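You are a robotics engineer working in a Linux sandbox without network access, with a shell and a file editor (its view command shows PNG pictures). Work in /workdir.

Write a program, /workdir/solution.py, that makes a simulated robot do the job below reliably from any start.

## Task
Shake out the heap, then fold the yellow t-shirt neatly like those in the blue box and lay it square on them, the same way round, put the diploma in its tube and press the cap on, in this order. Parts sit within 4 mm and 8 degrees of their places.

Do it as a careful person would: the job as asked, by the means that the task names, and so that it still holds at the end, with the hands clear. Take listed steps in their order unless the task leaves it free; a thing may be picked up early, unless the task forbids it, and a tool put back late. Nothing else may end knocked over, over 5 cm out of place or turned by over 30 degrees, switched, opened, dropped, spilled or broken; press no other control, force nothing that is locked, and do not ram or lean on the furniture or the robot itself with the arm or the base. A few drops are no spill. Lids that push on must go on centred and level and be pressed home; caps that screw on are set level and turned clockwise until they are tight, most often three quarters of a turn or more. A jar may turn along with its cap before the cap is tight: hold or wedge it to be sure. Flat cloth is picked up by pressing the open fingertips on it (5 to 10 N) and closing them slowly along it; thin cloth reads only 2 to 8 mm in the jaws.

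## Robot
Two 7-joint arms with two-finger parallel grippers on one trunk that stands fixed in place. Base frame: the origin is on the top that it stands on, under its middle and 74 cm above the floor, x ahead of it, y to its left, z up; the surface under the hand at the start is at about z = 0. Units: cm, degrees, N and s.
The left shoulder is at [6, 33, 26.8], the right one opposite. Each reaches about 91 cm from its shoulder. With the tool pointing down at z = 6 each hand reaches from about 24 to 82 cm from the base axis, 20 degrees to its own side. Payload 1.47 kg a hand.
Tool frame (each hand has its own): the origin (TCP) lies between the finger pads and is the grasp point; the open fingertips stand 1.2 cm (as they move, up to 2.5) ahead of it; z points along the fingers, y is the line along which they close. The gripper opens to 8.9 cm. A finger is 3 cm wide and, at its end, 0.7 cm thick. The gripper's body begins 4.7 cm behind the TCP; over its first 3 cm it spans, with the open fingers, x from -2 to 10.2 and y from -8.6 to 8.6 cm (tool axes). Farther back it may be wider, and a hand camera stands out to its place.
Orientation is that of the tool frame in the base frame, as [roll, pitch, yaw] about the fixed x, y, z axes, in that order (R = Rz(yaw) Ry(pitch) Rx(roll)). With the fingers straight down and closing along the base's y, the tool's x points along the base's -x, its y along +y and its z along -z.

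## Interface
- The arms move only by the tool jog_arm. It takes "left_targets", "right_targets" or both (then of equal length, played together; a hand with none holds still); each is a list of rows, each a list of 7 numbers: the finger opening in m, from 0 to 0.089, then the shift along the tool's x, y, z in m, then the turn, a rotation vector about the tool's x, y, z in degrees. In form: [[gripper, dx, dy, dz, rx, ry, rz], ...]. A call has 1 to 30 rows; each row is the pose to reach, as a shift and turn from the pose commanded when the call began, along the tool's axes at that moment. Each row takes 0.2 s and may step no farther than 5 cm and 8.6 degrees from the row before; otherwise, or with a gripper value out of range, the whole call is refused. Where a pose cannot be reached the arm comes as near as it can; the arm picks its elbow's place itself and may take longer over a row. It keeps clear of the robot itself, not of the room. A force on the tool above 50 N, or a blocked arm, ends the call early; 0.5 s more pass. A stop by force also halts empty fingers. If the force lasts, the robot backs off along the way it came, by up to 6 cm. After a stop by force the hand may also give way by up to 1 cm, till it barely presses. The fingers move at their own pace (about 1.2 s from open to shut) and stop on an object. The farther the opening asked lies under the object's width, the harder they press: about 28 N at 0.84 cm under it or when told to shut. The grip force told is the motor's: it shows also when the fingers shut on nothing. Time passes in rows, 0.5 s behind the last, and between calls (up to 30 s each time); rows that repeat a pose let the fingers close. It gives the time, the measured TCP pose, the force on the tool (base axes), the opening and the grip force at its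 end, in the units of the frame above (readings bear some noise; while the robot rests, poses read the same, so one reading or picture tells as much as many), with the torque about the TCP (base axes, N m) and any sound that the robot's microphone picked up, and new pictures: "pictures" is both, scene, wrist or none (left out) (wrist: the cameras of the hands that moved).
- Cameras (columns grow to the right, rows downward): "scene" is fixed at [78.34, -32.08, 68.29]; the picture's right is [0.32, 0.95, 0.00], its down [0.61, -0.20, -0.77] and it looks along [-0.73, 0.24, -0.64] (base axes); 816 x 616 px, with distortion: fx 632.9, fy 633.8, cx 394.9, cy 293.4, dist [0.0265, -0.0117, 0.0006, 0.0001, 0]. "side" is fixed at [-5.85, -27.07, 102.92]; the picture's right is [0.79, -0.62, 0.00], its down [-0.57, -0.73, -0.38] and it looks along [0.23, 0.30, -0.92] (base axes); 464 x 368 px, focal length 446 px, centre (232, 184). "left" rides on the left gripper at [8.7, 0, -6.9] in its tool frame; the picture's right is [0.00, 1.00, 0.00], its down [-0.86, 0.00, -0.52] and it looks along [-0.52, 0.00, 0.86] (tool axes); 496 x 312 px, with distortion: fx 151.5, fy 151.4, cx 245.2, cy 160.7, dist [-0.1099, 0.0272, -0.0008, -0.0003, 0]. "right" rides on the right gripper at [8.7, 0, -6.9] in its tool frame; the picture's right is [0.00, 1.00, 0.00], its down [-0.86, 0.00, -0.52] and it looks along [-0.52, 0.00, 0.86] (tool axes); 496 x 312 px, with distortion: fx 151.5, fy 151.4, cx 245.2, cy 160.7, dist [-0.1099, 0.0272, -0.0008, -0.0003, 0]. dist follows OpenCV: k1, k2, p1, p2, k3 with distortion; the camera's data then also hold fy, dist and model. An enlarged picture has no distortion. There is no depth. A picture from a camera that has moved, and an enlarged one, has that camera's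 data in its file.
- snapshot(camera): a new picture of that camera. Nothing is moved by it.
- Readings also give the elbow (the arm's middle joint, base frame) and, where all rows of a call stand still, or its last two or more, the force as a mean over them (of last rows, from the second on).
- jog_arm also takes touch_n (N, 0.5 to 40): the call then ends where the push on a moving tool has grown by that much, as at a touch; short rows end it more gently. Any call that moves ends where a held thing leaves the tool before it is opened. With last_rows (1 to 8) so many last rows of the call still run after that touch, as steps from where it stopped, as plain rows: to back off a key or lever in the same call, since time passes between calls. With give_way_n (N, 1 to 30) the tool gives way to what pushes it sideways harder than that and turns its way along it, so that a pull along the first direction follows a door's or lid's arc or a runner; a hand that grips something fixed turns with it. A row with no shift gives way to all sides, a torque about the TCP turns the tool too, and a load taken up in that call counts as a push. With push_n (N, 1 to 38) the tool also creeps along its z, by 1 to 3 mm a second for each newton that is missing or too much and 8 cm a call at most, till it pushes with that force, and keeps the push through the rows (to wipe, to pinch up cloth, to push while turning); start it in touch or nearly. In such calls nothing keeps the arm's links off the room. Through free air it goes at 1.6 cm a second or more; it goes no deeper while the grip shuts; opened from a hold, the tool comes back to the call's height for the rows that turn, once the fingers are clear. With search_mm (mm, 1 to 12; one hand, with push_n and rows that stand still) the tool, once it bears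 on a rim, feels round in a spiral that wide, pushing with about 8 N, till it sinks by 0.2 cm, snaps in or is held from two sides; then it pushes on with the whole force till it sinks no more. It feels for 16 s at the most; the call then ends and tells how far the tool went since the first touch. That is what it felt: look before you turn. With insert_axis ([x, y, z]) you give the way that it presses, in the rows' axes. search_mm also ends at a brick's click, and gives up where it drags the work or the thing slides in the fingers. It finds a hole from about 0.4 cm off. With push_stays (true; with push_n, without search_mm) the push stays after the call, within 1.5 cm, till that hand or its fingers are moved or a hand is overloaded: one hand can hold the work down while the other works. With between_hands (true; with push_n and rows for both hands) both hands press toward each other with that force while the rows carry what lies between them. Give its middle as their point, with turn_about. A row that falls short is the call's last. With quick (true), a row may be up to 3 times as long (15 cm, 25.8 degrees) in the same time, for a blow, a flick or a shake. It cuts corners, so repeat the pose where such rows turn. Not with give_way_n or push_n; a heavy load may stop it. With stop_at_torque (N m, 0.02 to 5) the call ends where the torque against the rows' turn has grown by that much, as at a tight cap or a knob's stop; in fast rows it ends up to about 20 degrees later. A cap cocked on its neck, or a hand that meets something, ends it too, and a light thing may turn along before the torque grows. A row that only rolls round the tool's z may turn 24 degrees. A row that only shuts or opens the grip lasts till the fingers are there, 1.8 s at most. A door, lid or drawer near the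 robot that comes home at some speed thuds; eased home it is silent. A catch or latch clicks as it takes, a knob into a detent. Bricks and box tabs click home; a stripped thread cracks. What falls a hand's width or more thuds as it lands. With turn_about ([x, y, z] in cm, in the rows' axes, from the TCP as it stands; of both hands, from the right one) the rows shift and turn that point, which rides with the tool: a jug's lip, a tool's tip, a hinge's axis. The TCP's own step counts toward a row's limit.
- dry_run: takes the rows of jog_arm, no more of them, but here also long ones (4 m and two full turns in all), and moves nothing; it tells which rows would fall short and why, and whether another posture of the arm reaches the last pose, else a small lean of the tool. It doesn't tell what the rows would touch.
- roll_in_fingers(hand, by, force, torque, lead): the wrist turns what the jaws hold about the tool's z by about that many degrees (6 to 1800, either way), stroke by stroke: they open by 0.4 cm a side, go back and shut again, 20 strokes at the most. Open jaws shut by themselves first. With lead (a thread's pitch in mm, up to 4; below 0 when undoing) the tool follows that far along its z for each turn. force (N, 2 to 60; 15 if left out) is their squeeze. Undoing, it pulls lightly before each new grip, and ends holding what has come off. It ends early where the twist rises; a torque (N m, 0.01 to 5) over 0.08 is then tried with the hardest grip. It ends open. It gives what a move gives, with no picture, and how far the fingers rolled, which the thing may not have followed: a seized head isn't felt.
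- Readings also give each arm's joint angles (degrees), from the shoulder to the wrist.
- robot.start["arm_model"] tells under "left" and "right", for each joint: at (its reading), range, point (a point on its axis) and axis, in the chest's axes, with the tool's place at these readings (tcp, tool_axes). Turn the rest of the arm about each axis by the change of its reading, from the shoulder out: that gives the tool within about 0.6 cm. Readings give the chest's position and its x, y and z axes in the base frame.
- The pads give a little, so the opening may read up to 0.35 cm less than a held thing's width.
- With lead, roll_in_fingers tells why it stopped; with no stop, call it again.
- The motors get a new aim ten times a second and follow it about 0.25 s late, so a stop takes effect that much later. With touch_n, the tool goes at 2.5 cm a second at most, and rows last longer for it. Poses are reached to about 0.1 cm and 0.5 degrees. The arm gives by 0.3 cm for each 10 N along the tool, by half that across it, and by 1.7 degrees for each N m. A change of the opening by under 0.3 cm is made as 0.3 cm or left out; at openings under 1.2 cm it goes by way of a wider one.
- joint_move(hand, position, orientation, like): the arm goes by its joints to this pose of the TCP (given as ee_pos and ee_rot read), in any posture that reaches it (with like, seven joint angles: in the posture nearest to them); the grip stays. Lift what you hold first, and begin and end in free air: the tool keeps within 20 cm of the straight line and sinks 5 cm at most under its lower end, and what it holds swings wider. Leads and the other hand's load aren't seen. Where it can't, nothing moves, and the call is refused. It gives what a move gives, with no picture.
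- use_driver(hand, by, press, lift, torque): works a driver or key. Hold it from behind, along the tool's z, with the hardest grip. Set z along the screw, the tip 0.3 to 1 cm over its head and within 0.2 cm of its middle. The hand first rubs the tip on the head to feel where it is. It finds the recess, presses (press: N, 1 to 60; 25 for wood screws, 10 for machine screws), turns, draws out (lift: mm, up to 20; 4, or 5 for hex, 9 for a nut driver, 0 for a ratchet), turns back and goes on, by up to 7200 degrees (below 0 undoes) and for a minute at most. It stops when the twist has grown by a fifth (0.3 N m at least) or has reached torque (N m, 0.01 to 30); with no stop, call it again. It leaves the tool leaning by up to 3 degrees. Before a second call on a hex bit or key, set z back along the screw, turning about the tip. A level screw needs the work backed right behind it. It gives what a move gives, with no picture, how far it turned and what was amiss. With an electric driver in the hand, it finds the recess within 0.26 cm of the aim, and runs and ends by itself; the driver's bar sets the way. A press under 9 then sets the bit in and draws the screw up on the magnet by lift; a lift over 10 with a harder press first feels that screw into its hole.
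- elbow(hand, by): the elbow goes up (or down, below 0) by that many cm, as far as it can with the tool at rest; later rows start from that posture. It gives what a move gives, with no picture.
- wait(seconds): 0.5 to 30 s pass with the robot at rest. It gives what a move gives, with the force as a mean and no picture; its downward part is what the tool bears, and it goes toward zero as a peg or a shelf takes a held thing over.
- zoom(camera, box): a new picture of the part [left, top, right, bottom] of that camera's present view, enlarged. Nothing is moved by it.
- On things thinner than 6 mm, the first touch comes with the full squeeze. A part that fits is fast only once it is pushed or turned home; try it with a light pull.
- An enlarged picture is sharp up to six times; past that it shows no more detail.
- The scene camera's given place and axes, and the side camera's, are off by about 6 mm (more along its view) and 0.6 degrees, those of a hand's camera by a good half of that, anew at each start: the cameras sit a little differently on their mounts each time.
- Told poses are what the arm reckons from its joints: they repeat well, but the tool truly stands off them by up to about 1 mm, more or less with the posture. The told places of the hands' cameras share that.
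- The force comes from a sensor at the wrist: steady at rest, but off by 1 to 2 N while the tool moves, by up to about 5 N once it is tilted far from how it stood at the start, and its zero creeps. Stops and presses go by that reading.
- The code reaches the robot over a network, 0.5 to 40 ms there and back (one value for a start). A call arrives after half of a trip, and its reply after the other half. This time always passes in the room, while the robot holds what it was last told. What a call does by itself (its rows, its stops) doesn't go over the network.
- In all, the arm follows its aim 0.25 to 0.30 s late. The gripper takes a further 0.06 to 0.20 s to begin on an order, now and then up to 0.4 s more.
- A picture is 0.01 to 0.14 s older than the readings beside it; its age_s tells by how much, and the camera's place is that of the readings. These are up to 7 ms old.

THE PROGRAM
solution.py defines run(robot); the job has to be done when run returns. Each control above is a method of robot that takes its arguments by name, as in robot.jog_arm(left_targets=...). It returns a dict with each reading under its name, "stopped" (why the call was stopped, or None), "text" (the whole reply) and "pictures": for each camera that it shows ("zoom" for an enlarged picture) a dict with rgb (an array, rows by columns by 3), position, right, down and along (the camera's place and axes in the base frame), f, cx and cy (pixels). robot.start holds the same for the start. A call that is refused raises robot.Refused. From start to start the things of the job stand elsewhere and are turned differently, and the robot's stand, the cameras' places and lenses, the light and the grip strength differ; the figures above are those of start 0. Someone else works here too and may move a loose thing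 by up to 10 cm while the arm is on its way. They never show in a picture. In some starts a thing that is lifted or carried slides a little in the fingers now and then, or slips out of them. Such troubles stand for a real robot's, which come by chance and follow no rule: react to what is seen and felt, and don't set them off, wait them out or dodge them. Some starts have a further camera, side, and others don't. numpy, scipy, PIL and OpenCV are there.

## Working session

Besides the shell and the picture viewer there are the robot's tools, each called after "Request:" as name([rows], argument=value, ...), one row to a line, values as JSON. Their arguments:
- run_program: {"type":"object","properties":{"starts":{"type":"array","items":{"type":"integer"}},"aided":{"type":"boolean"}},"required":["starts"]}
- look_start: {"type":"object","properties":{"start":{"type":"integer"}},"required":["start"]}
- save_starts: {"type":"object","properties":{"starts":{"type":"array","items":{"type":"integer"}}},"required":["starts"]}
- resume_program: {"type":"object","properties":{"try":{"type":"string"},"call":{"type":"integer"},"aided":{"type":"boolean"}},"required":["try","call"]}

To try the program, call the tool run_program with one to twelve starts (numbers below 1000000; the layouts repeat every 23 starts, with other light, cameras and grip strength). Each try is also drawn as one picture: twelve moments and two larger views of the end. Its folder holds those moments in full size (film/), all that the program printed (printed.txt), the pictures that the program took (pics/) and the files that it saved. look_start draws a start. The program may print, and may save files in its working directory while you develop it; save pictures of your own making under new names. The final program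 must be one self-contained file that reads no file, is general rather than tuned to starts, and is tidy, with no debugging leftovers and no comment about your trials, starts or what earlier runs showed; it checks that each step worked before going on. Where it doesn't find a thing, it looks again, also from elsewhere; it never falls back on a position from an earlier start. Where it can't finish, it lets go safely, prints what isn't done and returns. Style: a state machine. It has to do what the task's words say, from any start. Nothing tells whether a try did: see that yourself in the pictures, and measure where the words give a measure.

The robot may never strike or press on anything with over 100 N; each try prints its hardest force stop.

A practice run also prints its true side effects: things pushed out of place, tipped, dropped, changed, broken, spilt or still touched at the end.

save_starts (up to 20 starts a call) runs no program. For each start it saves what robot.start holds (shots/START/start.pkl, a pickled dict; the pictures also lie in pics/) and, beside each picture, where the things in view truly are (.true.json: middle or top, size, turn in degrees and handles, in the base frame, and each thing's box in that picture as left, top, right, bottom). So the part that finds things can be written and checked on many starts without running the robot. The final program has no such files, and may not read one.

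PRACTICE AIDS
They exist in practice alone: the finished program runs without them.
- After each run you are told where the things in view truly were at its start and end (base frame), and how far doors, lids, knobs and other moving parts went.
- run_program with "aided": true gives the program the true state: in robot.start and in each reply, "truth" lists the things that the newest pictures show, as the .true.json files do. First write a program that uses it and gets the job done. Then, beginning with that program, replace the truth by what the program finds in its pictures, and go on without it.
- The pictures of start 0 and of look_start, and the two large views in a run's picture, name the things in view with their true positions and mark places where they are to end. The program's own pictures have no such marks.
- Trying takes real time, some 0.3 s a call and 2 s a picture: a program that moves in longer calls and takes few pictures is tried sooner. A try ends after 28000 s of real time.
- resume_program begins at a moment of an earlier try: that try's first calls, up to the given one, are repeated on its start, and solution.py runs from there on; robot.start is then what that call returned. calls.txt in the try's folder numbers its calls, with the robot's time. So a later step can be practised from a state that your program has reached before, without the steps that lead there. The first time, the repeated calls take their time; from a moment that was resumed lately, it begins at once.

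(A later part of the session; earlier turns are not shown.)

```bash
cd /workdir && ls && wc -l src/*.py && cat src/d_job.py
```

```text
carve.py
dv.py
fake.py
fake2.py
fr.py
ft.sh
last.py
log.txt
mk.sh
mont.py
o.py
pics
runs
shots
show.py
solution.py
src
start0
t.py
t2.py
t3.py
t4.py
v
   205 src/a_motion.py
   329 src/b_hands.py
   137 src/c_see.py
   118 src/c_shirt.py
   369 src/d_job.py
    30 src/dev.py
    37 src/dev2.py
    18 src/e1.py
    24 src/e2.py
    46 src/e3.py
    15 src/e4.py
    37 src/e5.py
    16 src/e6.py
    37 src/e7.py
    23 src/e8.py
     6 src/ids.py
    29 src/kin0.py
    61 src/lib0.py
    17 src/lib1.py
   317 src/old_job1.py
    14 src/x2.py
    57 src/x_rig.py
  1942 total


# ---------------------------------------------------------------- the job

# Places that belong to the robot: the camera's lookout between the arms and the left hand's rest.
LOOKOUT = np.array([24.0, -4.0, 51.0])
REST = np.array([44.0, 22.0, 28.0])
PILE_TOP = 4.6
FOLDED = (18.3, 22.0)
FEET = [((0, 0), 5.0), ((3.5, 0), 3.2), ((6, 33), 9.5), ((6, -33), 9.5)]


def closing_along(direction):
    return direction + 90, direction - 90


class Job:
    def __init__(self, robot):
        self.robot = robot
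        self.hands = Hands(robot)
        self.white = None
        self.found = {}
        self.tries = 0
        self.clutter = np.zeros((0, 4))
        self.site = self.pile = self.size = self.shirt = self.chart = self.mask = None

    # ------------------------------------------------------------ looking

    def enlarge(self, middle, reach):
        picture = self.robot.snapshot(camera="right")["pictures"]["right"]
        self.peek()  # DEV
        size = np.array(picture["rgb"].shape[1::-1])
        pixels = project(picture, np.array([middle + reach * heading(a) for a in range(0, 360, 20)]))
        half = size * min(1.0, (np.ptp(pixels, axis=0) / size).max()) / 2
        centre = np.clip((pixels.min(0) + pixels.max(0)) / 2, half, size - half)
        return self.robot.zoom(camera="right", box=np.r_[centre - half, centre + half].astype(int).tolist())["pictures"]["zoom"]

    def look(self, camera, reach, sides, tilt=22, z=0.0):
        """An enlarged picture of what lies under the right hand's camera at a place."""
        def routes(side):
            R = lean(side + 180, tilt) @ upright(side)
            leg = {"right": Goal(camera - R @ CAMERA_IN_TOOL + FINGERTIP * R[:, 2], OPEN, (side,),
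                                 tilt=-tilt * heading(side), give=0)}
            if norm(self.hands.tip("left") - REST) > 4:
                leg["left"] = Goal(REST, sides=(-90, -30, 30))
            return self.hands.routes_to(leg)

        self.hands.move(*self.hands.plan(route for side in sides for route in routes(side)))
        return self.enlarge(at(camera, z), reach)

    def see_shirt(self, camera=LOOKOUT, reach=27, z=0.6):
        """Looks for the shirt from a place, then from others."""
        for place, span in [(camera, reach), (LOOKOUT, 34), (LOOKOUT + [10, -14, 0], 34), (LOOKOUT + [6, 14, 0], 34)]:
            self.chart = Chart(self.look(place, span, (90, 60), 15), self.white, at(place, z), span + 8)
            loose = [mask for mask in self.chart.cloth() if self.chart.grid[mask][:, 0].mean() > -5]
            if loose:
                self.mask = loose[0]
                return
        raise Trouble("the shirt is not in sight")

    def mind_things(self, *ignored):
        """Tells the planner what stands on the table."""
        stacks = [(*top[:2], z, thing.width / 2 + (0.9 if z < 4 else 0.4))
                  for thing, top in self.found.items() if thing not in ignored
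                  for z in np.arange(thing.top - 1.3, 0, -2.5)]
        self.hands.things = np.r_[self.clutter, np.reshape(stacks, (-1, 4))]

    def find_round_things(self, near, things):
        for shift in [(-7, 0), (-9, 9), (-5, -9), (3, 0)]:
            picture = self.look(at(near[:2] + shift, 44), 22, (20, 60, -20))
            for thing in things:
                top = find_round(Chart(picture, self.white, at(near, thing.top), 22, 8), thing)
                if top is not None:
                    self.found[thing] = top
                    things = [t for t in things if t is not thing]
            self.mind_things()
            if not things:
                return
        raise Trouble(f"the {things[0].name} is not in sight")

    def find_pile(self, near):
        """Measures the folded shirt on top in the blue box; its star lies nearer the fold than the collar."""
        for shift in [(0, 0), (0, -8), (-6, 6), (-8, -6)]:
            camera = at(near[:2] + shift, 42)
            chart = Chart(self.look(camera, 23, (150, 180, 120), z=PILE_TOP), self.white, at(camera, PILE_TOP), 28, 6)
            for mask in chart.cloth():
                around = chart.morph(mask, cv2.MORPH_DILATE, 3) & ~mask
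                if chart.blue[around].mean() > 0.4 and chart.seen[around].all() and (chart.red & mask).any():
                    pile, *size = fit_box(chart, mask)
                    pile.angle = wrap(pile.angle + 180 * (pile.local(chart.grid[chart.red & mask].mean(0))[1] > 0))
                    return pile, np.array(size)
        raise Trouble("the pile of shirts is not in sight")

    def choose_site(self, low_things):
        """Where the shirt can lie flat, collar to the left, farthest from everything else."""
        spots = np.array([(*p, r) for p, r in FEET] + [(*p[:2], r) for p, r in low_things]
                         + [(*top[:2], thing.width / 2 + 1.2) for thing, top in self.found.items()])
        best = []
        for angle in range(60, 121, 3):
            frame = Frame(np.zeros(3), angle)
            origins = np.array([(x, y, 0.0) for x in np.arange(16, 34, 0.7) for y in range(-10, 11)]) - 20 * frame.up
            across, up = frame.local(spots * [1, 1, 0] - origins[:, None])
            body = np.maximum(np.abs(across) - ARMPIT[0], np.maximum(-up, up - COLLAR[1] + 0.2 * np.abs(across)))
            room = np.minimum(body, np.hypot(np.abs(across) - 16.5, up - 30) - 6) - spots[:, 2]
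            score = -np.log(np.exp(-room / 0.8).sum(1))
            best.append((score.max(), angle, origins[score.argmax()]))
        _, angle, origin = max(best, key=lambda b: b[0])
        return Frame(origin, angle)

    # ------------------------------------------------------------ handling cloth

    def off_board(self, grip):
        """A grip's spot, drawn inward until the fingers clear the board."""
        corners = np.array([(a, b * (grip.opening / 2 + 1)) for a in (-1.8, 0, 1.8) for b in (-1, 1)])
        for depth in np.arange(0, 4, 0.25):
            spot = grip.spot - depth * heading(grip.outward)
            fingers = Frame(spot, grip.outward + grip.askew)(*corners.T)
            if all(cv2.pointPolygonTest(self.board, p[:2].tolist(), False) < 0 for p in fingers):
                return spot
        return grip.spot

    def pinch(self, choices, legs_after, push=6.0):
        """Pinches the cloth at the first choice ({hand: Grip}) that the arms can go on from; gives that way on."""
        def routes(grips):
            above, down, shut = {}, {}, {}
            middle = sum(grip.spot for grip in grips.values()) / len(grips)
            for hand, grip in grips.items():
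                spot, tilt = self.off_board(grip), grip.lean * heading(grip.outward)
                edge = heading(grip.outward + grip.askew + 90)
                tilt = tilt + 3 * ((spot - middle) @ edge) * edge * (norm(spot - middle) < 9)
                above[hand] = Goal(at(spot, 10), grip.opening, closing_along(grip.outward + grip.askew), play=15, tilt=tilt)
                down[hand] = Goal(spot + 1.1 * UP, play=15, tilt=tilt, level=0.7, dip=grip.lean * heading(grip.outward))
                shut[hand] = replace(down[hand], opening=0, steady=True,
                                     tip=down[hand].tip - grip.sweep * grip.opening / 2 * heading(grip.outward))
            return ([*route, down, shut, *legs_after(grips)] for route in self.hands.routes_to(above, 4))

        way = self.hands.plan(route for grips in choices for route in routes(grips))
        count = len(way) - len(legs_after(choices[0]))
        self.hands.move(*way[:count - 1])
        down, shut, *way = way[count - 2:]
        self.hands.play({h: [self.hands.pose(h) + share * (shut[h].pose - down[h].pose)
                             for share in (0, 0, 0, 0, 0.16, 0.32, 0.48, 0.64, 1, 1, 1, 1)] for h in down}, push_n=push)
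        if min(self.hands.width(h) for h in down) < 0.1:
            raise Trouble("the fingers missed the cloth")
        return way

    def hold_up(self, grips, height, longest, later=()):
        """Lifts the shirt by two grips and draws it taut; gives the span."""
        site = self.site
        grips = sorted(grips, key=lambda grip: -grip.spot @ site.up)

        def lift(grips):
            left, right = (grips[h].spot for h in HANDS)
            spin, half = wrap(site.angle - azimuth(left - right)), np.clip(norm(left - right) / 2 - 1, 10, 15)
            return [{h: Goal(at(grip.spot + 0.25 * (site(6, 18) - (left + right) / 2), 16), 0, play=40) for h, grip in grips.items()},
                    pair(0.3 * (left + right) / 2 + 0.7 * site(6, 17, height), site.angle - spin / 2, half, spin=spin / 2, play=40),
                    pair(site(6, 17, height), site.angle, half, spin=spin / 2, play=40), *later]

        choices = [{h: replace(grip, askew=off) for h, grip in zip(hands, grips)}
                   for off in (0, 90) for hands in (HANDS, HANDS[::-1])]
        self.hands.move(*self.pinch(choices, lift)[:3])
        self.hands.go({h: Goal(site(6, 17 + s * longest / 2, height), play=20, tilt=self.hands.pose(h)[4:6], give=12)
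                       for h, s in zip(HANDS, (1, -1))}, pace=1, touch_n=2.0)
        return norm(self.hands.tip("left") - self.hands.tip("right"))

    def shake(self, strokes):
        slack = {h: self.hands.pose(h) - np.r_[s * self.site.up, 0, 0, 0, 0] for h, s in zip(HANDS, (1, -1))}
        self.hands.play({h: [pose + np.r_[lift * UP, 0, 0, 0, 0] for lift in (7, 7, 0, 0) * strokes]
                         for h, pose in slack.items()}, quick=True)

    @staticmethod
    def slide_off(leg, outward, stroke, opening=2.5):
        """The legs that wipe the opened fingers off the cloth's edges after a last leg."""
        return [{h: replace(goal, tip=goal.tip + far * heading(outward[h]) + rise * UP, opening=opening, spin=0)
                 for h, goal in leg.items()} for far, rise in ((stroke, 0.3), (stroke + 0.5, 4))]

    def lay(self, way, pace):
        """Follows a way that ends with the two legs of slide_off."""
        self.hands.move(*way[:-2], pace=pace)
        self.spy()  # DEV
        self.hands.grip(way[-1], next(iter(way[-1].values())).pose[6])
        self.hands.move(*way[-2:], pace=1.5)

    def fold_over(self, choices, flat, ends, height):
        """Pinches an edge, draws it to where it belongs when flat and turns it over to the ends ({hand: Grip} each)."""
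        def arc(grips):
            legs = [{h: Goal(at(grip.spot, 1.2), 0, play=20, give=30) for h, grip in flat.items()}]
            for share, rise, tilt, part in ((0.2, 0.28, 0, 0.3), (0.55, 0.38, 0.4, 0.3), (0.88, 0.2, 0.8, 0.3), (1, 0, 1, 0.1)):
                legs.append({})
                for h, end in ends.items():
                    step = end.spot - flat[h].spot
                    legs[-1][h] = Goal(at(flat[h].spot + share * step, height + rise * norm(step)),
                                       spin=part * wrap(end.outward - grips[h].outward - 180), play=20,
                                       tilt=tilt * end.lean * heading(end.outward), give=30)
            return legs + self.slide_off(legs[-1], {h: end.outward for h, end in ends.items()}, V("wipe"))

        self.lay(self.pinch(choices, arc), 2)

    def corner(self, toward, depth):
        """A grip just inside the silhouette's farthest corner in a direction."""
        edge = self.chart.outline(self.mask)
        return edge_grip(self.chart, self.mask, edge[(edge @ heading(toward)).argmax()], depth)

    def reach_along(self, frame, across):
        """How far the silhouette reaches up a frame, within a finger's width of a line."""
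        a, up = frame.local(self.chart.grid[self.mask])
        return np.median([up[np.abs(a - across - off) < 0.3].max(initial=-99) for off in (-1, 0, 1)])

    def face_up(self):
        return self.chart.area((self.chart.red | self.chart.blue) & self.mask) > 1.0

    # ------------------------------------------------------------ states

    def survey(self):
        for hand, poses in (("left", [(*REST, -30), (40, 14, 36, -60), (42, 24, 36, 0)]),
                            ("right", [(30, -20, 32, 30), (34, -30, 36, 90), (38, -26, 38, -60)])):
            any(self.hands.repose(hand, np.r_[pose, 0, 0, OPEN]) for pose in poses)
        picture = self.look(LOOKOUT, 32, (90,), 15)
        self.white = table_colour(picture)
        chart = Chart(picture, self.white, at(LOOKOUT, 0.6), 42, 4)
        boards = chart.blobs(chart.morph(chart.brown & chart.near(LOOKOUT, 33), cv2.MORPH_OPEN, 1.6), 40)
        self.board = cv2.convexHull(chart.outline(boards[0])[:, :2].astype(np.float32))
        green = chart.morph(chart.green, cv2.MORPH_OPEN, 0.8)
        towel = chart.grid[::6, ::6][chart.morph(green, cv2.MORPH_CLOSE, 12)[::6, ::6]]
        self.clutter = np.array([(*p[:2], -1, 4.0) for p in towel[::4]]).reshape(-1, 4)
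        self.find_round_things(chart.grid[boards[0]].mean(0), [TUBE, DIPLOMA, CAP])
        self.site = self.choose_site([(p, 0.5) for p in towel] + [(p, -4) for p in chart.outline(boards[0])[::8]])
        self.pile, self.size = self.find_pile(at(GATE, 0) - [28, 0, 0])
        self.clutter = np.r_[self.clutter, [(*self.pile(a, b, -1), 4.0) for a in (-9, 0, 9) for b in (-11, -4, 4, 11)]]
        self.mind_things()
        print("   site", *np.round([*self.site.origin[:2], self.site.angle, *self.pile.origin[:2], self.pile.angle, *self.size], 1))  # DEV
        return self.shake_out

    def shake_out(self):
        self.see_shirt()
        grips = [edge_grip(self.chart, self.mask, end, 2.2) for end in far_ends(self.chart, self.mask)[0]]
        span = self.hold_up(grips, 38, 48)
        self.shake(2)
        self.spy()  # DEV
        self.hands.go(*(pair(self.site(across, 18, z), self.site.angle, span / 2 - slack, play=40)
                        for across, z, slack in [(7, 29, 1), (6, 24, 1), (0, 20, 1.5), (-8, 9, 4)]), pace=3)
        self.hands.grip(HANDS, 4.0)
        self.hem_toward, self.spin = self.site.angle - 90, V("spin")
        self.see_shirt()
        return self.spread

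    def spread(self):
        site, spin = self.site, self.spin
        grips = [self.corner(self.hem_toward + s * 35, 1.5) for s in (1, -1)]
        self.show("hem", [g.spot for g in grips], HEM_END)  # DEV
        first = V("first")

        def legs(half):
            path = [(20, 43, 0), (28, 43, 0), (first + 1, 41, 10), (first, 36, 15), (first - 6, 33, 20),
                    (first - 20, 20.5, 15), (6, 5, 0), (2.5, 1.2, 0)]
            lay = [pair(site(0, up, z), site.angle + spin * min(i + 1, 3) / 3, half, spin=spin / 3 * (i < 3),
                        play=40, tilt=-tilt * site.up, drift=3 * (i < 2)) for i, (up, z, tilt) in enumerate(path)]
            return lay + self.slide_off(lay[-1], {h: site.angle + 180 - s * spin / 3 for h, s in zip(HANDS, (1, -1))}, 1.5)

        span = self.hold_up(grips, 43, 36, legs(13.5))
        self.shake(1)
        self.lay(self.hands.plan([legs(span / 2 - 0.4)]), 2.8)
        return self.inspect

    def inspect(self):
        self.see_shirt()
        self.shirt, misfit = fit_shirt(self.chart, self.mask, WHOLE, self.site.angle + np.arange(-24, 25, 6))
        if self.face_up() or misfit > 1.2:
            self.tries += 1
            if self.tries > 2:
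                raise Trouble("not flat")
            self.hem_toward = self.site.angle + 180
            self.spin = -90 if self.face_up() else 90
            return self.spread
        return self.fold_sides

    def fold_sides(self):
        for side in (1, -1):
            shirt = self.shirt
            grips, flat, ends = {}, {}, {}
            for hand, point, slant, lean in (("right", HEM, V("hem_slant"), 15), ("left", CUFF, V("cuff_slant"), 40)):
                outward = shirt.angle - side * (90 - slant)
                found = self.corner(shirt.angle - side * (135 if hand == "right" else 78), 0)
                if hand == "left" and slant < 0:
                    point = (CUFF + UNDERARM) / 2
                    found = edge_grip(self.chart, self.mask, found.spot + 4.5 * heading(outward - side * 90), 0)
                elif hand == "right" and slant > -20:
                    point = HEM + [0, 1.6]
                    found = edge_grip(self.chart, self.mask, found.spot + 1.6 * shirt.up + side * shirt.across, 0)
                across, up = point - 2.7 * heading(slant)[:2]
                grips[hand] = Grip(found.spot - 0.9 * heading(outward), outward, 3.6, sweep=V('sweep'))
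                flat[hand] = Grip(shirt(side * point[0], point[1]) - 2.3 * heading(outward), outward)
                ends[hand] = Grip(shirt(side * (FOLDED[0] - across - V("loop")), up), 2 * shirt.angle - outward, lean=lean)
            self.show("side", [g.spot for g in (*grips.values(), *ends.values())], shirt)  # DEV
            self.fold_over([grips], flat, ends, 1.2 + 0.4 * (side < 0))
            self.see_shirt()
            half = WHOLE * (OUTLINE[:, 0] < 6)
            if side > 0:
                self.shirt, _ = fit_shirt(self.chart, self.mask, half, [shirt.angle])
        return self.fold_up

    def fold_up(self):
        strip, width, length = fit_box(self.chart, self.mask, self.shirt.angle)
        back = Frame(strip.origin, strip.angle + 180)
        top = np.mean([self.reach_along(strip, across) for across in (-6, 6)])
        grips, ends = {}, {}
        for hand, across in (("left", -6.0), ("right", 6.0)):
            grips[hand] = Grip(back(-across, self.reach_along(back, -across) - 1.3), back.angle, 5.0, sweep=V('sweep'))
            ends[hand] = Grip(strip(across, top - V("short") - 3.8 - 1), strip.angle, lean=40)
        self.show(f"strip {width:.1f}x{length:.1f}", [g.spot for g in (*grips.values(), *ends.values())], self.shirt)  # DEV
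        self.fold_over([grips], {h: Grip(g.spot + 2.5 * strip.up, 0) for h, g in grips.items()}, ends, 2.5)
        return self.stack

    def stack(self):
        self.see_shirt(self.shirt(0, 28, 42), 19, 1.5)
        packet, width, length = fit_box(self.chart, self.mask, self.shirt.angle)
        pile, slants = self.pile, dict(zip(HANDS, V("slants")))
        end = np.mean([self.reach_along(packet, s * 6.5) for s in (-1, 1)]) - V("short") - V("bite")
        grips, held = {}, {}
        for hand, side in zip(HANDS, (-1, 1)):
            held[hand] = width / 2 - 2.5 - 1.2 * bool(slants[hand])
            line = Frame(packet(side * held[hand], end), packet.angle + slants[hand])
            opening = min(8.0, self.reach_along(line, 0) + 0.8)
            grips[hand] = Grip(line(0, opening / 2), line.angle, opening, V("scoop"), sweep=1.0)
        self.show(f"packet {width:.1f}x{length:.1f}", [g.spot + s * g.opening / 2 * heading(g.outward) for s in (1, -1) for g in grips.values()])  # DEV
        hang, half, off = end + length / 2, sum(held.values()) / 2, (held["left"] - held["right"]) / 2

        def carry(_):
            first, last = packet.angle + 90, pile.angle - 90
            path = [(packet(-off, end - 1, 0.45 * hang), first, 10), (packet(0, end - 0.55 * hang, hang), first, 10),
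                    (packet(2, end - hang, hang + 8), first - 25, 15), (self.site(4, 20, 27), 90, 20), (self.site(3, 19, 29), 35, 30),
                    (GATE + [12, 4, -4], 0, 45), (GATE + [-6, -1, -4], 0, 60), (GATE + [-18, -4, -4], last / 2, 65),
                    (pile(off, end - hang - 2, PILE_TOP + hang + 3), last, 70),
                    (pile(off, end - hang, PILE_TOP + hang - 1.5), last, 65),
                    (pile(off, end - 0.5 * hang, PILE_TOP + 0.62 * hang), last, 62),
                    (pile(off, end - 2, PILE_TOP + 4.5), last, 55), (pile(off, end, PILE_TOP + 1.5), last, 50)]
            legs, before = [], first
            for i, (middle, direction, outward) in enumerate(path):
                leg = pair(middle, direction, half, opening=0, spin=direction - before, play=45, give=26,
                           tilt=-15 * heading(direction), drift=4 * (1 < i < 8))
                leg["left"].tilt = outward * heading(azimuth(GATE + [8, -1, 0] - leg["left"].tip) if i > 6 else direction)
                leg["left"].poise = 8 if 5 < i < 9 else 0.8
                for hand, goal in leg.items():
                    goal.spin -= slants[hand] / 2 * (i in (1, 2, 10, 11))
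                legs.append(leg)
                before = direction
            for leg, tilt in zip(legs[-3:], (15, 30, 35)):
                leg["right"].tilt = tilt * heading(pile.angle - slants["right"]) - 10 * pile.across
            return legs + self.slide_off(legs[-1], {"left": pile.angle - 50, "right": pile.angle - slants["right"]}, 2.0, 4.0)

        way = self.pinch([grips], carry, 7)
        self.spy()  # DEV
        self.hands.move(*way[:5], pace=2.5)
        self.spy()  # DEV
        self.hands.move(*way[5:9], pace=2.5)
        self.spy()  # DEV
        self.lay(way[9:], 1.5)
        self.spy()  # DEV
        top, size = self.find_pile(self.pile.origin)
        print("   RESULT", np.round([*self.pile.local(top.origin), wrap(top.angle - self.pile.angle), *size], 1))  # DEV
        self.spy()  # DEV
        return None


def run(robot):
    job = Job(robot)
    state = job.survey
    while state:
        state = state()
```

```bash
cd /workdir && cat src/b_hands.py
```

```text
# ---------------------------------------------------------------- moving the hands

@dataclass
class Goal:
    """Where the lowest point of the fingertips is to go, and how freely the hand may stand there."""
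    tip: np.ndarray
    opening: float = None
    sides: tuple = ()       # compass directions that the hand's camera side may take
    spin: float = 0.0       # without sides: the turn since the goal before
    play: float = 0.0       # how far the hand may be turned off that
    tilt: tuple = (0, 0)    # the wished lean of the hand's body
    give: float = 36.0      # how far the lean may differ from that
    level: float = 0.0      # how much it matters that both fingertips are equally high
    dip: tuple = (0, 0)     # ... or as high as with this lean
    poise: float = 0.8      # how much it matters that the elbow is up
    drift: float = 0.0      # how far the hands of this leg may shift together
    steady: bool = False    # the hand keeps the turn and lean that it has

    def poses(self, turns, opening):
        """The poses for camera sides and leans, and how much the fingertips' slant counts against each."""
        poses = np.c_[np.tile(self.tip, (len(turns), 1)), turns, np.full(len(turns), opening)]
        R = frames(poses)[1]
        poses[:, 2] += np.abs(R[:, 2, :2]) @ [1.5, opening / 2 + 0.6]
        return poses, 10 * self.level * R[:, :, 1] @ np.r_[np.radians(self.dip[:2]), 1]


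@dataclass
class Waypoint:
    pose: np.ndarray
    side: float
    elbow_first: bool = False


@dataclass
class Branch:
    """One hand's way so far in a search."""
    q: np.ndarray
    way: list
    cost: float = 0.0
    room: float = 99.0
    balls: np.ndarray = None


DEBUG_PLAN = __import__('os').environ.get('DP')  # DEV
# The gap between the right arm's foot and the camera post, by which that hand gets behind the robot.
GATE = np.array([4.0, -14.0, 33.0])
# Where both arms have the most room.
MIDDLE = np.array([27.0, 0.0, 28.0])
LEANS = np.array([(0, 0)] + [r * heading(a)[:2] for r in (0.45, 1.0) for a in range(0, 360, 45)])


def pair(middle, direction, half, **freedom):
    """A leg for both hands, the left one in a direction from their middle."""
    return {h: Goal(middle + s * half * heading(direction), **freedom) for h, s in zip(HANDS, (1, -1))}


def row_count(changes, shift, angle):
    """How many rows some changes of pose take, at so many cm and degrees a row."""
    return 1 + int(max(max((norm(d[:3]) + 0.045 * norm(d[4:6])) / shift, (abs(d[3]) + norm(d[4:6])) / angle) for d in changes))


def crowding(room):
    return 2 * np.maximum(0, 3 - room) ** 2 + 60 * np.maximum(0, 1 - room)


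class Hands:
    """Plans and plays the motions of both hands and keeps the newest readings."""

    def __init__(self, robot):
        self.robot = robot
        self.last = robot.start
        self.arms = {hand: Arm(robot.start, hand) for hand in HANDS}
        self.opening = {hand: min(OPEN, self.width(hand)) for hand in HANDS}
        self.side = dict.fromkeys(HANDS, 0.0)
        self.things = np.zeros((0, 4))

    def width(self, hand):
        return self.last[hand + "_width"]

    def force(self, hand):
        return np.array(self.last[hand + "_force"], float)

    def joints(self, hand):
        return np.radians(self.last[hand + "_joint angles"])

    def frame(self, hand):
        return (np.array(self.last[hand + "_ee_pos"], float),
                Rotation.from_euler("xyz", self.last[hand + "_ee_rot"], degrees=True).as_matrix())

    def pose(self, hand):
        p, R = self.frame(hand)
        toward, angle = azimuth(-R[:, 2]), np.degrees(np.arctan2(norm(R[:2, 2]), -R[2, 2]))
        side = self.side[hand] + wrap(azimuth(lean(toward, -angle) @ R[:, 0]) - self.side[hand])
        return np.r_[p + FINGERTIP * R[:, 2], side, angle * heading(toward)[:2], self.opening[hand]]

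    def tip(self, hand):
        return self.pose(hand)[:3]

    def choices(self, hand, branch, goal):
        """The poses that meet a goal, with the camera side that each stands for and its cost."""
        arm, before = self.arms[hand], branch.way[-1].pose
        twist = -arm.mirror * np.degrees(branch.q[6]) - wrap(azimuth(goal.tip - arm.base) - azimuth(before[:3] - arm.base))
        sides = [before[3] + wrap(twist + side - before[3]) - twist for side in goal.sides] or [branch.way[-1].side + goal.spin]
        opening = before[6] if goal.opening is None else goal.opening
        found = []
        for side, off in itertools.product(sides, (0, -0.5, 0.5, -1, 1) if goal.play else (0,)):
            yaw = side + off * goal.play
            for share in (LEANS if goal.give else LEANS[:1]) @ turn(UP, yaw)[:2, :2].T:
                found.append((yaw, *(goal.tilt[:2] + goal.give * share), side, 3 * off ** 2 + 4 * share @ share))
        found = np.array([(*before[3:6], branch.way[-1].side, 0)] if goal.steady else found)
        poses, slant = goal.poses(found[:, :3], opening)
        return poses, found[:, 3], found[:, 4] + (((poses - before)[:, 3:6] / [130, 45, 45]) ** 2).sum(1) + slant ** 2

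    def extend(self, hand, branches, goal, steps):
        """For each branch, its best few continuations to the goal, with the elbow as it is or raised first."""
        arm = self.arms[hand]
        if goal is None:
            return [[replace(b, way=b.way + b.way[-1:], balls=arm.balls(b.q[None], b.way[-1].pose[6]))] for b in branches]
        batches = []
        for i, (branch, raised, sag) in enumerate(zip(branches, *arm.elbow_up(np.array([b.q for b in branches])))):
            poses, sides, cost = self.choices(hand, branch, goal)
            for lift, q, extra in [(False, branch.q, goal.poise * sag), (True, raised, 2.0)][:1 + (goal.poise * sag > 1.2)]:
                batches.append((poses, sides, cost + extra,
                                *(np.repeat([v], len(poses), 0) for v in (i, lift, q, branch.way[-1].pose))))
        poses, sides, cost, parent, lift, q, first = map(np.concatenate, zip(*batches))
        q, balls, margins = arm.sweep(q, first, poses, steps, self.things)
        room = margins.min((1, 2))
        cost = cost + crowding(room)
        grown = []
        for i, b in enumerate(branches):
            best = [k for side in np.unique(sides[parent == i])
                    for k in sorted(np.flatnonzero((parent == i) & (sides == side)), key=cost.__getitem__)[:14]]
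            grown.append([Branch(q[k], b.way + [Waypoint(poses[k], sides[k], lift[k])], b.cost + cost[k],
                                 min(b.room, room[k]), balls[k]) for k in best])
        return grown

    def search(self, legs, least):
        """Rough waypoints through the legs ({hand: Goal} each), or None if all leave less than the least room."""
        beam = [(0.0, 99.0, *(Branch(self.joints(h), [Waypoint(self.pose(h), self.pose(h)[3])]) for h in HANDS))]
        for leg in legs:
            far = max(max(norm(leg[h].tip - b.way[-1].pose[:3]), abs(leg[h].spin) / 5, 30 * bool(leg[h].sides))
                      for h, b in zip(HANDS, beam[0][2:]) if h in leg)
            steps, grown = int(np.clip(far / 4 + 1, 3, 12)), []
            for i, hand in enumerate(HANDS):
                distinct = {id(state[2 + i]): state[2 + i] for state in beam}
                grown.append(dict(zip(distinct, self.extend(hand, list(distinct.values()), leg.get(hand), steps))))
            kinds = {}
            for shared, room, left, right in beam:
                lefts, rights = grown[0][id(left)], grown[1][id(right)]
                a, b = (np.array([branch.balls for branch in group], np.float32) for group in (lefts, rights))
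                apart = gaps(a[:, None], RADII, b[None], RADII).min(-1)
                for (i, j), cost in np.ndenumerate(shared + crowding(apart)):
                    state = cost, min(room, apart[i, j], lefts[i].room, rights[j].room), lefts[i], rights[j]
                    if state[1] > least:
                        kinds.setdefault(tuple(round(b.way[-1].side) for b in state[2:]), []).append(state)
            beam = [state for states in kinds.values()
                    for state in sorted(states, key=self.total)[:max(1, 6 // len(kinds))]]
            beam = sorted(beam, key=self.total)[:8]
            if not beam:
                if DEBUG_PLAN: print('      dead', {h: np.round(g.tip, 1).tolist() for h, g in leg.items()})  # DEV
                return None
            if DEBUG_PLAN: print('      leg', *[(np.round(b.way[-1].pose).astype(int).tolist(), np.degrees(b.q).round().astype(int).tolist(), round(float(b.room),1), why(self.arms[h], b.q, b.way[-1].pose[6], self.things)) for h, b in zip(HANDS, beam[0][2:]) if h in leg], round(beam[0][1],1))  # DEV
        return [{h: b.way[i + 1] for h, b in zip(HANDS, beam[0][2:]) if h in leg} for i, leg in enumerate(legs)]

    def rehearse(self, legs, way, changes):
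        """Tries a batch of changes (per leg: a shift, then turn and lean of each hand): poses, shortfalls and room."""
        count = len(changes)
        q = {h: np.tile(self.joints(h), (count, 1)) for h in HANDS}
        now = {h: self.pose(h) for h in HANDS}
        balls = {h: self.arms[h].balls(q[h], now[h][6])[:, None] for h in HANDS}
        planned, poses, margins, costs = dict(now), [], [], []
        for leg, points, change in zip(legs, way, changes.reshape(count, -1, 3, 3).swapaxes(0, 1)):
            balls = {h: b[:, -1:] for h, b in balls.items()}
            steps = row_count([point.pose - planned[h] for h, point in points.items()], 4, 14) + 1
            planned.update((h, point.pose) for h, point in points.items())
            for h, point in points.items():
                goal, first = leg[h], now[h]
                freedom = np.array([goal.play, goal.give, goal.give]) + 1e-9
                turns = point.pose[3:6] + freedom * change[:, 1 + HANDS.index(h)]
                now[h], slant = goal.poses(np.broadcast_to(first[..., 3:6], turns.shape) if goal.steady else turns, point.pose[6])
                now[h][:, :3] += goal.drift * change[:, 0] * [1, 1, 0.4]
                q[h] = self.arms[h].elbow_up(q[h])[0] if point.elbow_first else q[h]
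                q[h], balls[h], margin = self.arms[h].sweep(q[h], first, now[h], steps, self.things)
                used = np.c_[change[:, 0], (now[h][:, 3:6] - [point.side, *goal.tilt[:2]]) / np.maximum(freedom, 1)]
                margins.append(margin.reshape(count, -1))
                costs += [used * (1 + 0.5 * used ** 4), 0.5 * slant[:, None]]
            margins.append(gaps(balls["left"], RADII, balls["right"], RADII))
            poses.append({h: now[h] for h in points})
        margins = np.hstack(margins)
        return poses, np.hstack([np.maximum(0, 2.8 - margins) + 2 * np.maximum(0, 1.8 - margins), *costs]), margins.min(1)

    def ease(self, legs, way):
        """Works a tight way loose within its goals' freedom: the new waypoints and their room."""
        change = np.zeros(9 * len(legs))
        unit = np.eye(len(change))
        (poses, _, room), best = self.rehearse(legs, way, change[None]), 0
        for _ in range(8):
            if room[best] > 2:
                break
            errors = self.rehearse(legs, way, np.r_[[change], change + 0.03 * unit])[1]
            slopes = (errors[1:] - errors[0]) / 0.03
            steps = [np.linalg.solve(slopes @ slopes.T + damping * unit, slopes @ errors[0]) for damping in 4.0 ** np.arange(7)]
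            poses, after, room = self.rehearse(legs, way, change - steps)
            best = np.linalg.norm(after, axis=1).argmin()
            change = change - steps[best]
            if DEBUG_PLAN: print('      ease', norm(after[best]), room[best])  # DEV
            if norm(after[best]) > 0.96 * norm(errors[0]):
                break
        return [{h: replace(point, pose=new[h][best]) for h, point in points.items()} for points, new in zip(way, poses)], room[best]

    def plan(self, routes):
        """Waypoints for the first of the routes (lists of legs) that has ample room, or else the roomiest."""
        best, room = None, 0.4
        for tried, legs in enumerate(routes):
            way = self.search(legs, room - 4)
            way, found = self.ease(legs, way) if way else (None, 0)
            if found > room:
                best, room = way, found
            if room > max(0.8, 1.7 - 0.2 * tried):
                break
        self.info = f"<{tried} {room:.1f}>"  # DEV
        if best is None:
            print("   refused", [{h[0]: np.round(g.tip).tolist() for h, g in leg.items()} for leg in legs[:4]])  # DEV
            raise Trouble("no clear way for the arms")
        return best

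    def routes_to(self, leg, count=10):
        """Routes through free air to a leg: up and straight there at first, then by ever wider detours."""
        tips = {h: self.tip(h) for h in HANDS}
        rise = {h: Goal(at(tip, 13), tilt=15 * heading(azimuth(tip - self.arms[h].base)), play=20, drift=3)
                for h, tip in tips.items() if tip[2] < 12}
        start = [rise] if rise else []
        if tips["left"][0] < 0 and tips["left"][1] < 6:
            start = [{"left": Goal(at(tips["left"] + [0, -4, 0], 18), play=30, tilt=(62, -15), give=22),
                      "right": Goal(at(tips["right"] + [-3, -2, 0], 24), play=20)},
                     {"left": Goal(GATE + [6, 0, -7], play=30, tilt=(50, 0), give=22)}]
            tips["left"] = start[-1]["left"].tip
        if "right" in leg and (tips["right"][0] < -6) != (leg["right"].tip[0] < -6):
            start.append({"right": Goal(GATE, sides=(100,), play=30)})
            tips["right"] = GATE
        yield [*start, leg]
        if len(leg) == 2:
            yield from ([*start, *self.circling(tips, leg, early), leg] for early in (False, True))
        dice = np.random.default_rng(0)
        for width in np.linspace(6, 18, count - 1):
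            via = {}
            for h, goal in leg.items():
                away = heading(azimuth(tips[h] - tips[other(h)]) + dice.uniform(-80, 80))
                place = tips[h] + dice.uniform(0, 1) * (goal.tip - tips[h]) + dice.uniform(0.3, 1) * width * away
                via[h] = Goal(at(place, max(place[2], 21)), sides=goal.sides if dice.random() < 0.5 else (), play=60, drift=6)
            yield [*start, via, leg]

    @staticmethod
    def circling(tips, leg, turn_early):
        """Legs on which the hands go round each other, well apart, to above a leg's goals."""
        ends = np.array([[tips[h] for h in HANDS], [leg[h].tip for h in HANDS]])
        first, last = (wrap(azimuth(left - right) - 90) + 90 for left, right in ends)
        legs = []
        for share in np.linspace(0.15, 0.85, 2 + int(abs(last - first) / 70)):
            middle = 0.6 * np.average(ends.mean(1), 0, [1 - share, share]) + 0.4 * MIDDLE
            legs.append(pair(at(middle, max(middle[2], 24)), first + share * (last - first), 14, play=50, drift=8))
        for hand, goal in legs[0 if turn_early else -1].items():
            goal.sides = leg[hand].sides
        return legs

    @staticmethod
    def total(state):
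        return state[0] + state[2].cost + state[3].cost

    def move(self, *legs, pace=4.5, **options):
        """Goes through planned waypoints, no faster than pace (cm a row); tells whether a touch ended it."""
        now = {hand: self.pose(hand) for hand in HANDS if any(hand in leg for leg in legs)}
        tracks = {hand: [] for hand in now}
        for leg in legs:
            for hand in (hand for hand in leg if leg[hand].elbow_first):
                if self.play(tracks, **options):
                    return True
                tracks = {hand: [] for hand in now}
                self.last = self.robot.elbow(hand=hand, by=30)
                self.note([hand])  # DEV
            steps = {hand: (leg[hand].pose if hand in leg else pose) - pose for hand, pose in now.items()}
            rows = row_count(steps.values(), pace, 8.3)
            for hand, step in steps.items():
                tracks[hand] += [now[hand] + step * np.r_[[row / rows] * 6, 1] for row in range(1, rows + 1)]
                now[hand] = tracks[hand][-1]
        return self.play(tracks, **options)

    def go(self, *legs, **options):
        return self.move(*self.plan([legs]), **options)

    def play(self, tracks, **options):
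        """Jogs through one pose a row; tells whether an asked-for touch ended it."""
        length = len(next(iter(tracks.values())))
        most = 20 if length and any(np.ptp(np.array(track)[:, 3]) > 140 for track in tracks.values()) else 30
        for first in range(0, length, most):
            targets = {}
            for hand, track in tracks.items():
                poses = np.array(track[first:first + most])
                (p, R), (places, turns) = self.frame(hand), frames(poses)
                targets[hand + "_targets"] = np.c_[np.clip(poses[:, 6] / 100, 0, 0.089), (places - p) @ R / 100,
                                                   Rotation.from_matrix(R.T @ turns).as_rotvec(degrees=True)].tolist()
                self.side[hand], self.opening[hand] = poses[-1, [3, 6]]
            self.last = self.robot.jog_arm(**targets, **{"pictures": "none", **options})
            self.note({h: t[first:first + most][-1] for h, t in tracks.items()})  # DEV
            if self.last["stopped"]:
                if "as was asked" in self.last["stopped"] or "search_mm" in options:
                    return True
                raise Trouble(self.last["stopped"])
        return False

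    def grip(self, hands, opening, before=0, after=0, **options):
        """Sets the fingers with the hands at rest."""
        self.play({h: [self.pose(h)] * before + [np.r_[self.pose(h)[:6], opening]] * (1 + after) for h in hands}, **options)

    def repose(self, hand, pose):
        """Goes by the joints to a pose, ending with the elbow up; tells whether the arm found a way."""
        p, R = frames(pose[None])
        try:
            self.last = self.robot.joint_move(
                hand=hand, position=p[0].tolist(), like=np.degrees(self.arms[hand].plain(p, R)[0][0]).tolist(),
                orientation=Rotation.from_matrix(R[0]).as_euler("xyz", degrees=True).tolist())
        except self.robot.Refused:
            return False
        self.note([hand])  # DEV
        if self.last["stopped"]:
            raise Trouble(self.last["stopped"])
        return True
```

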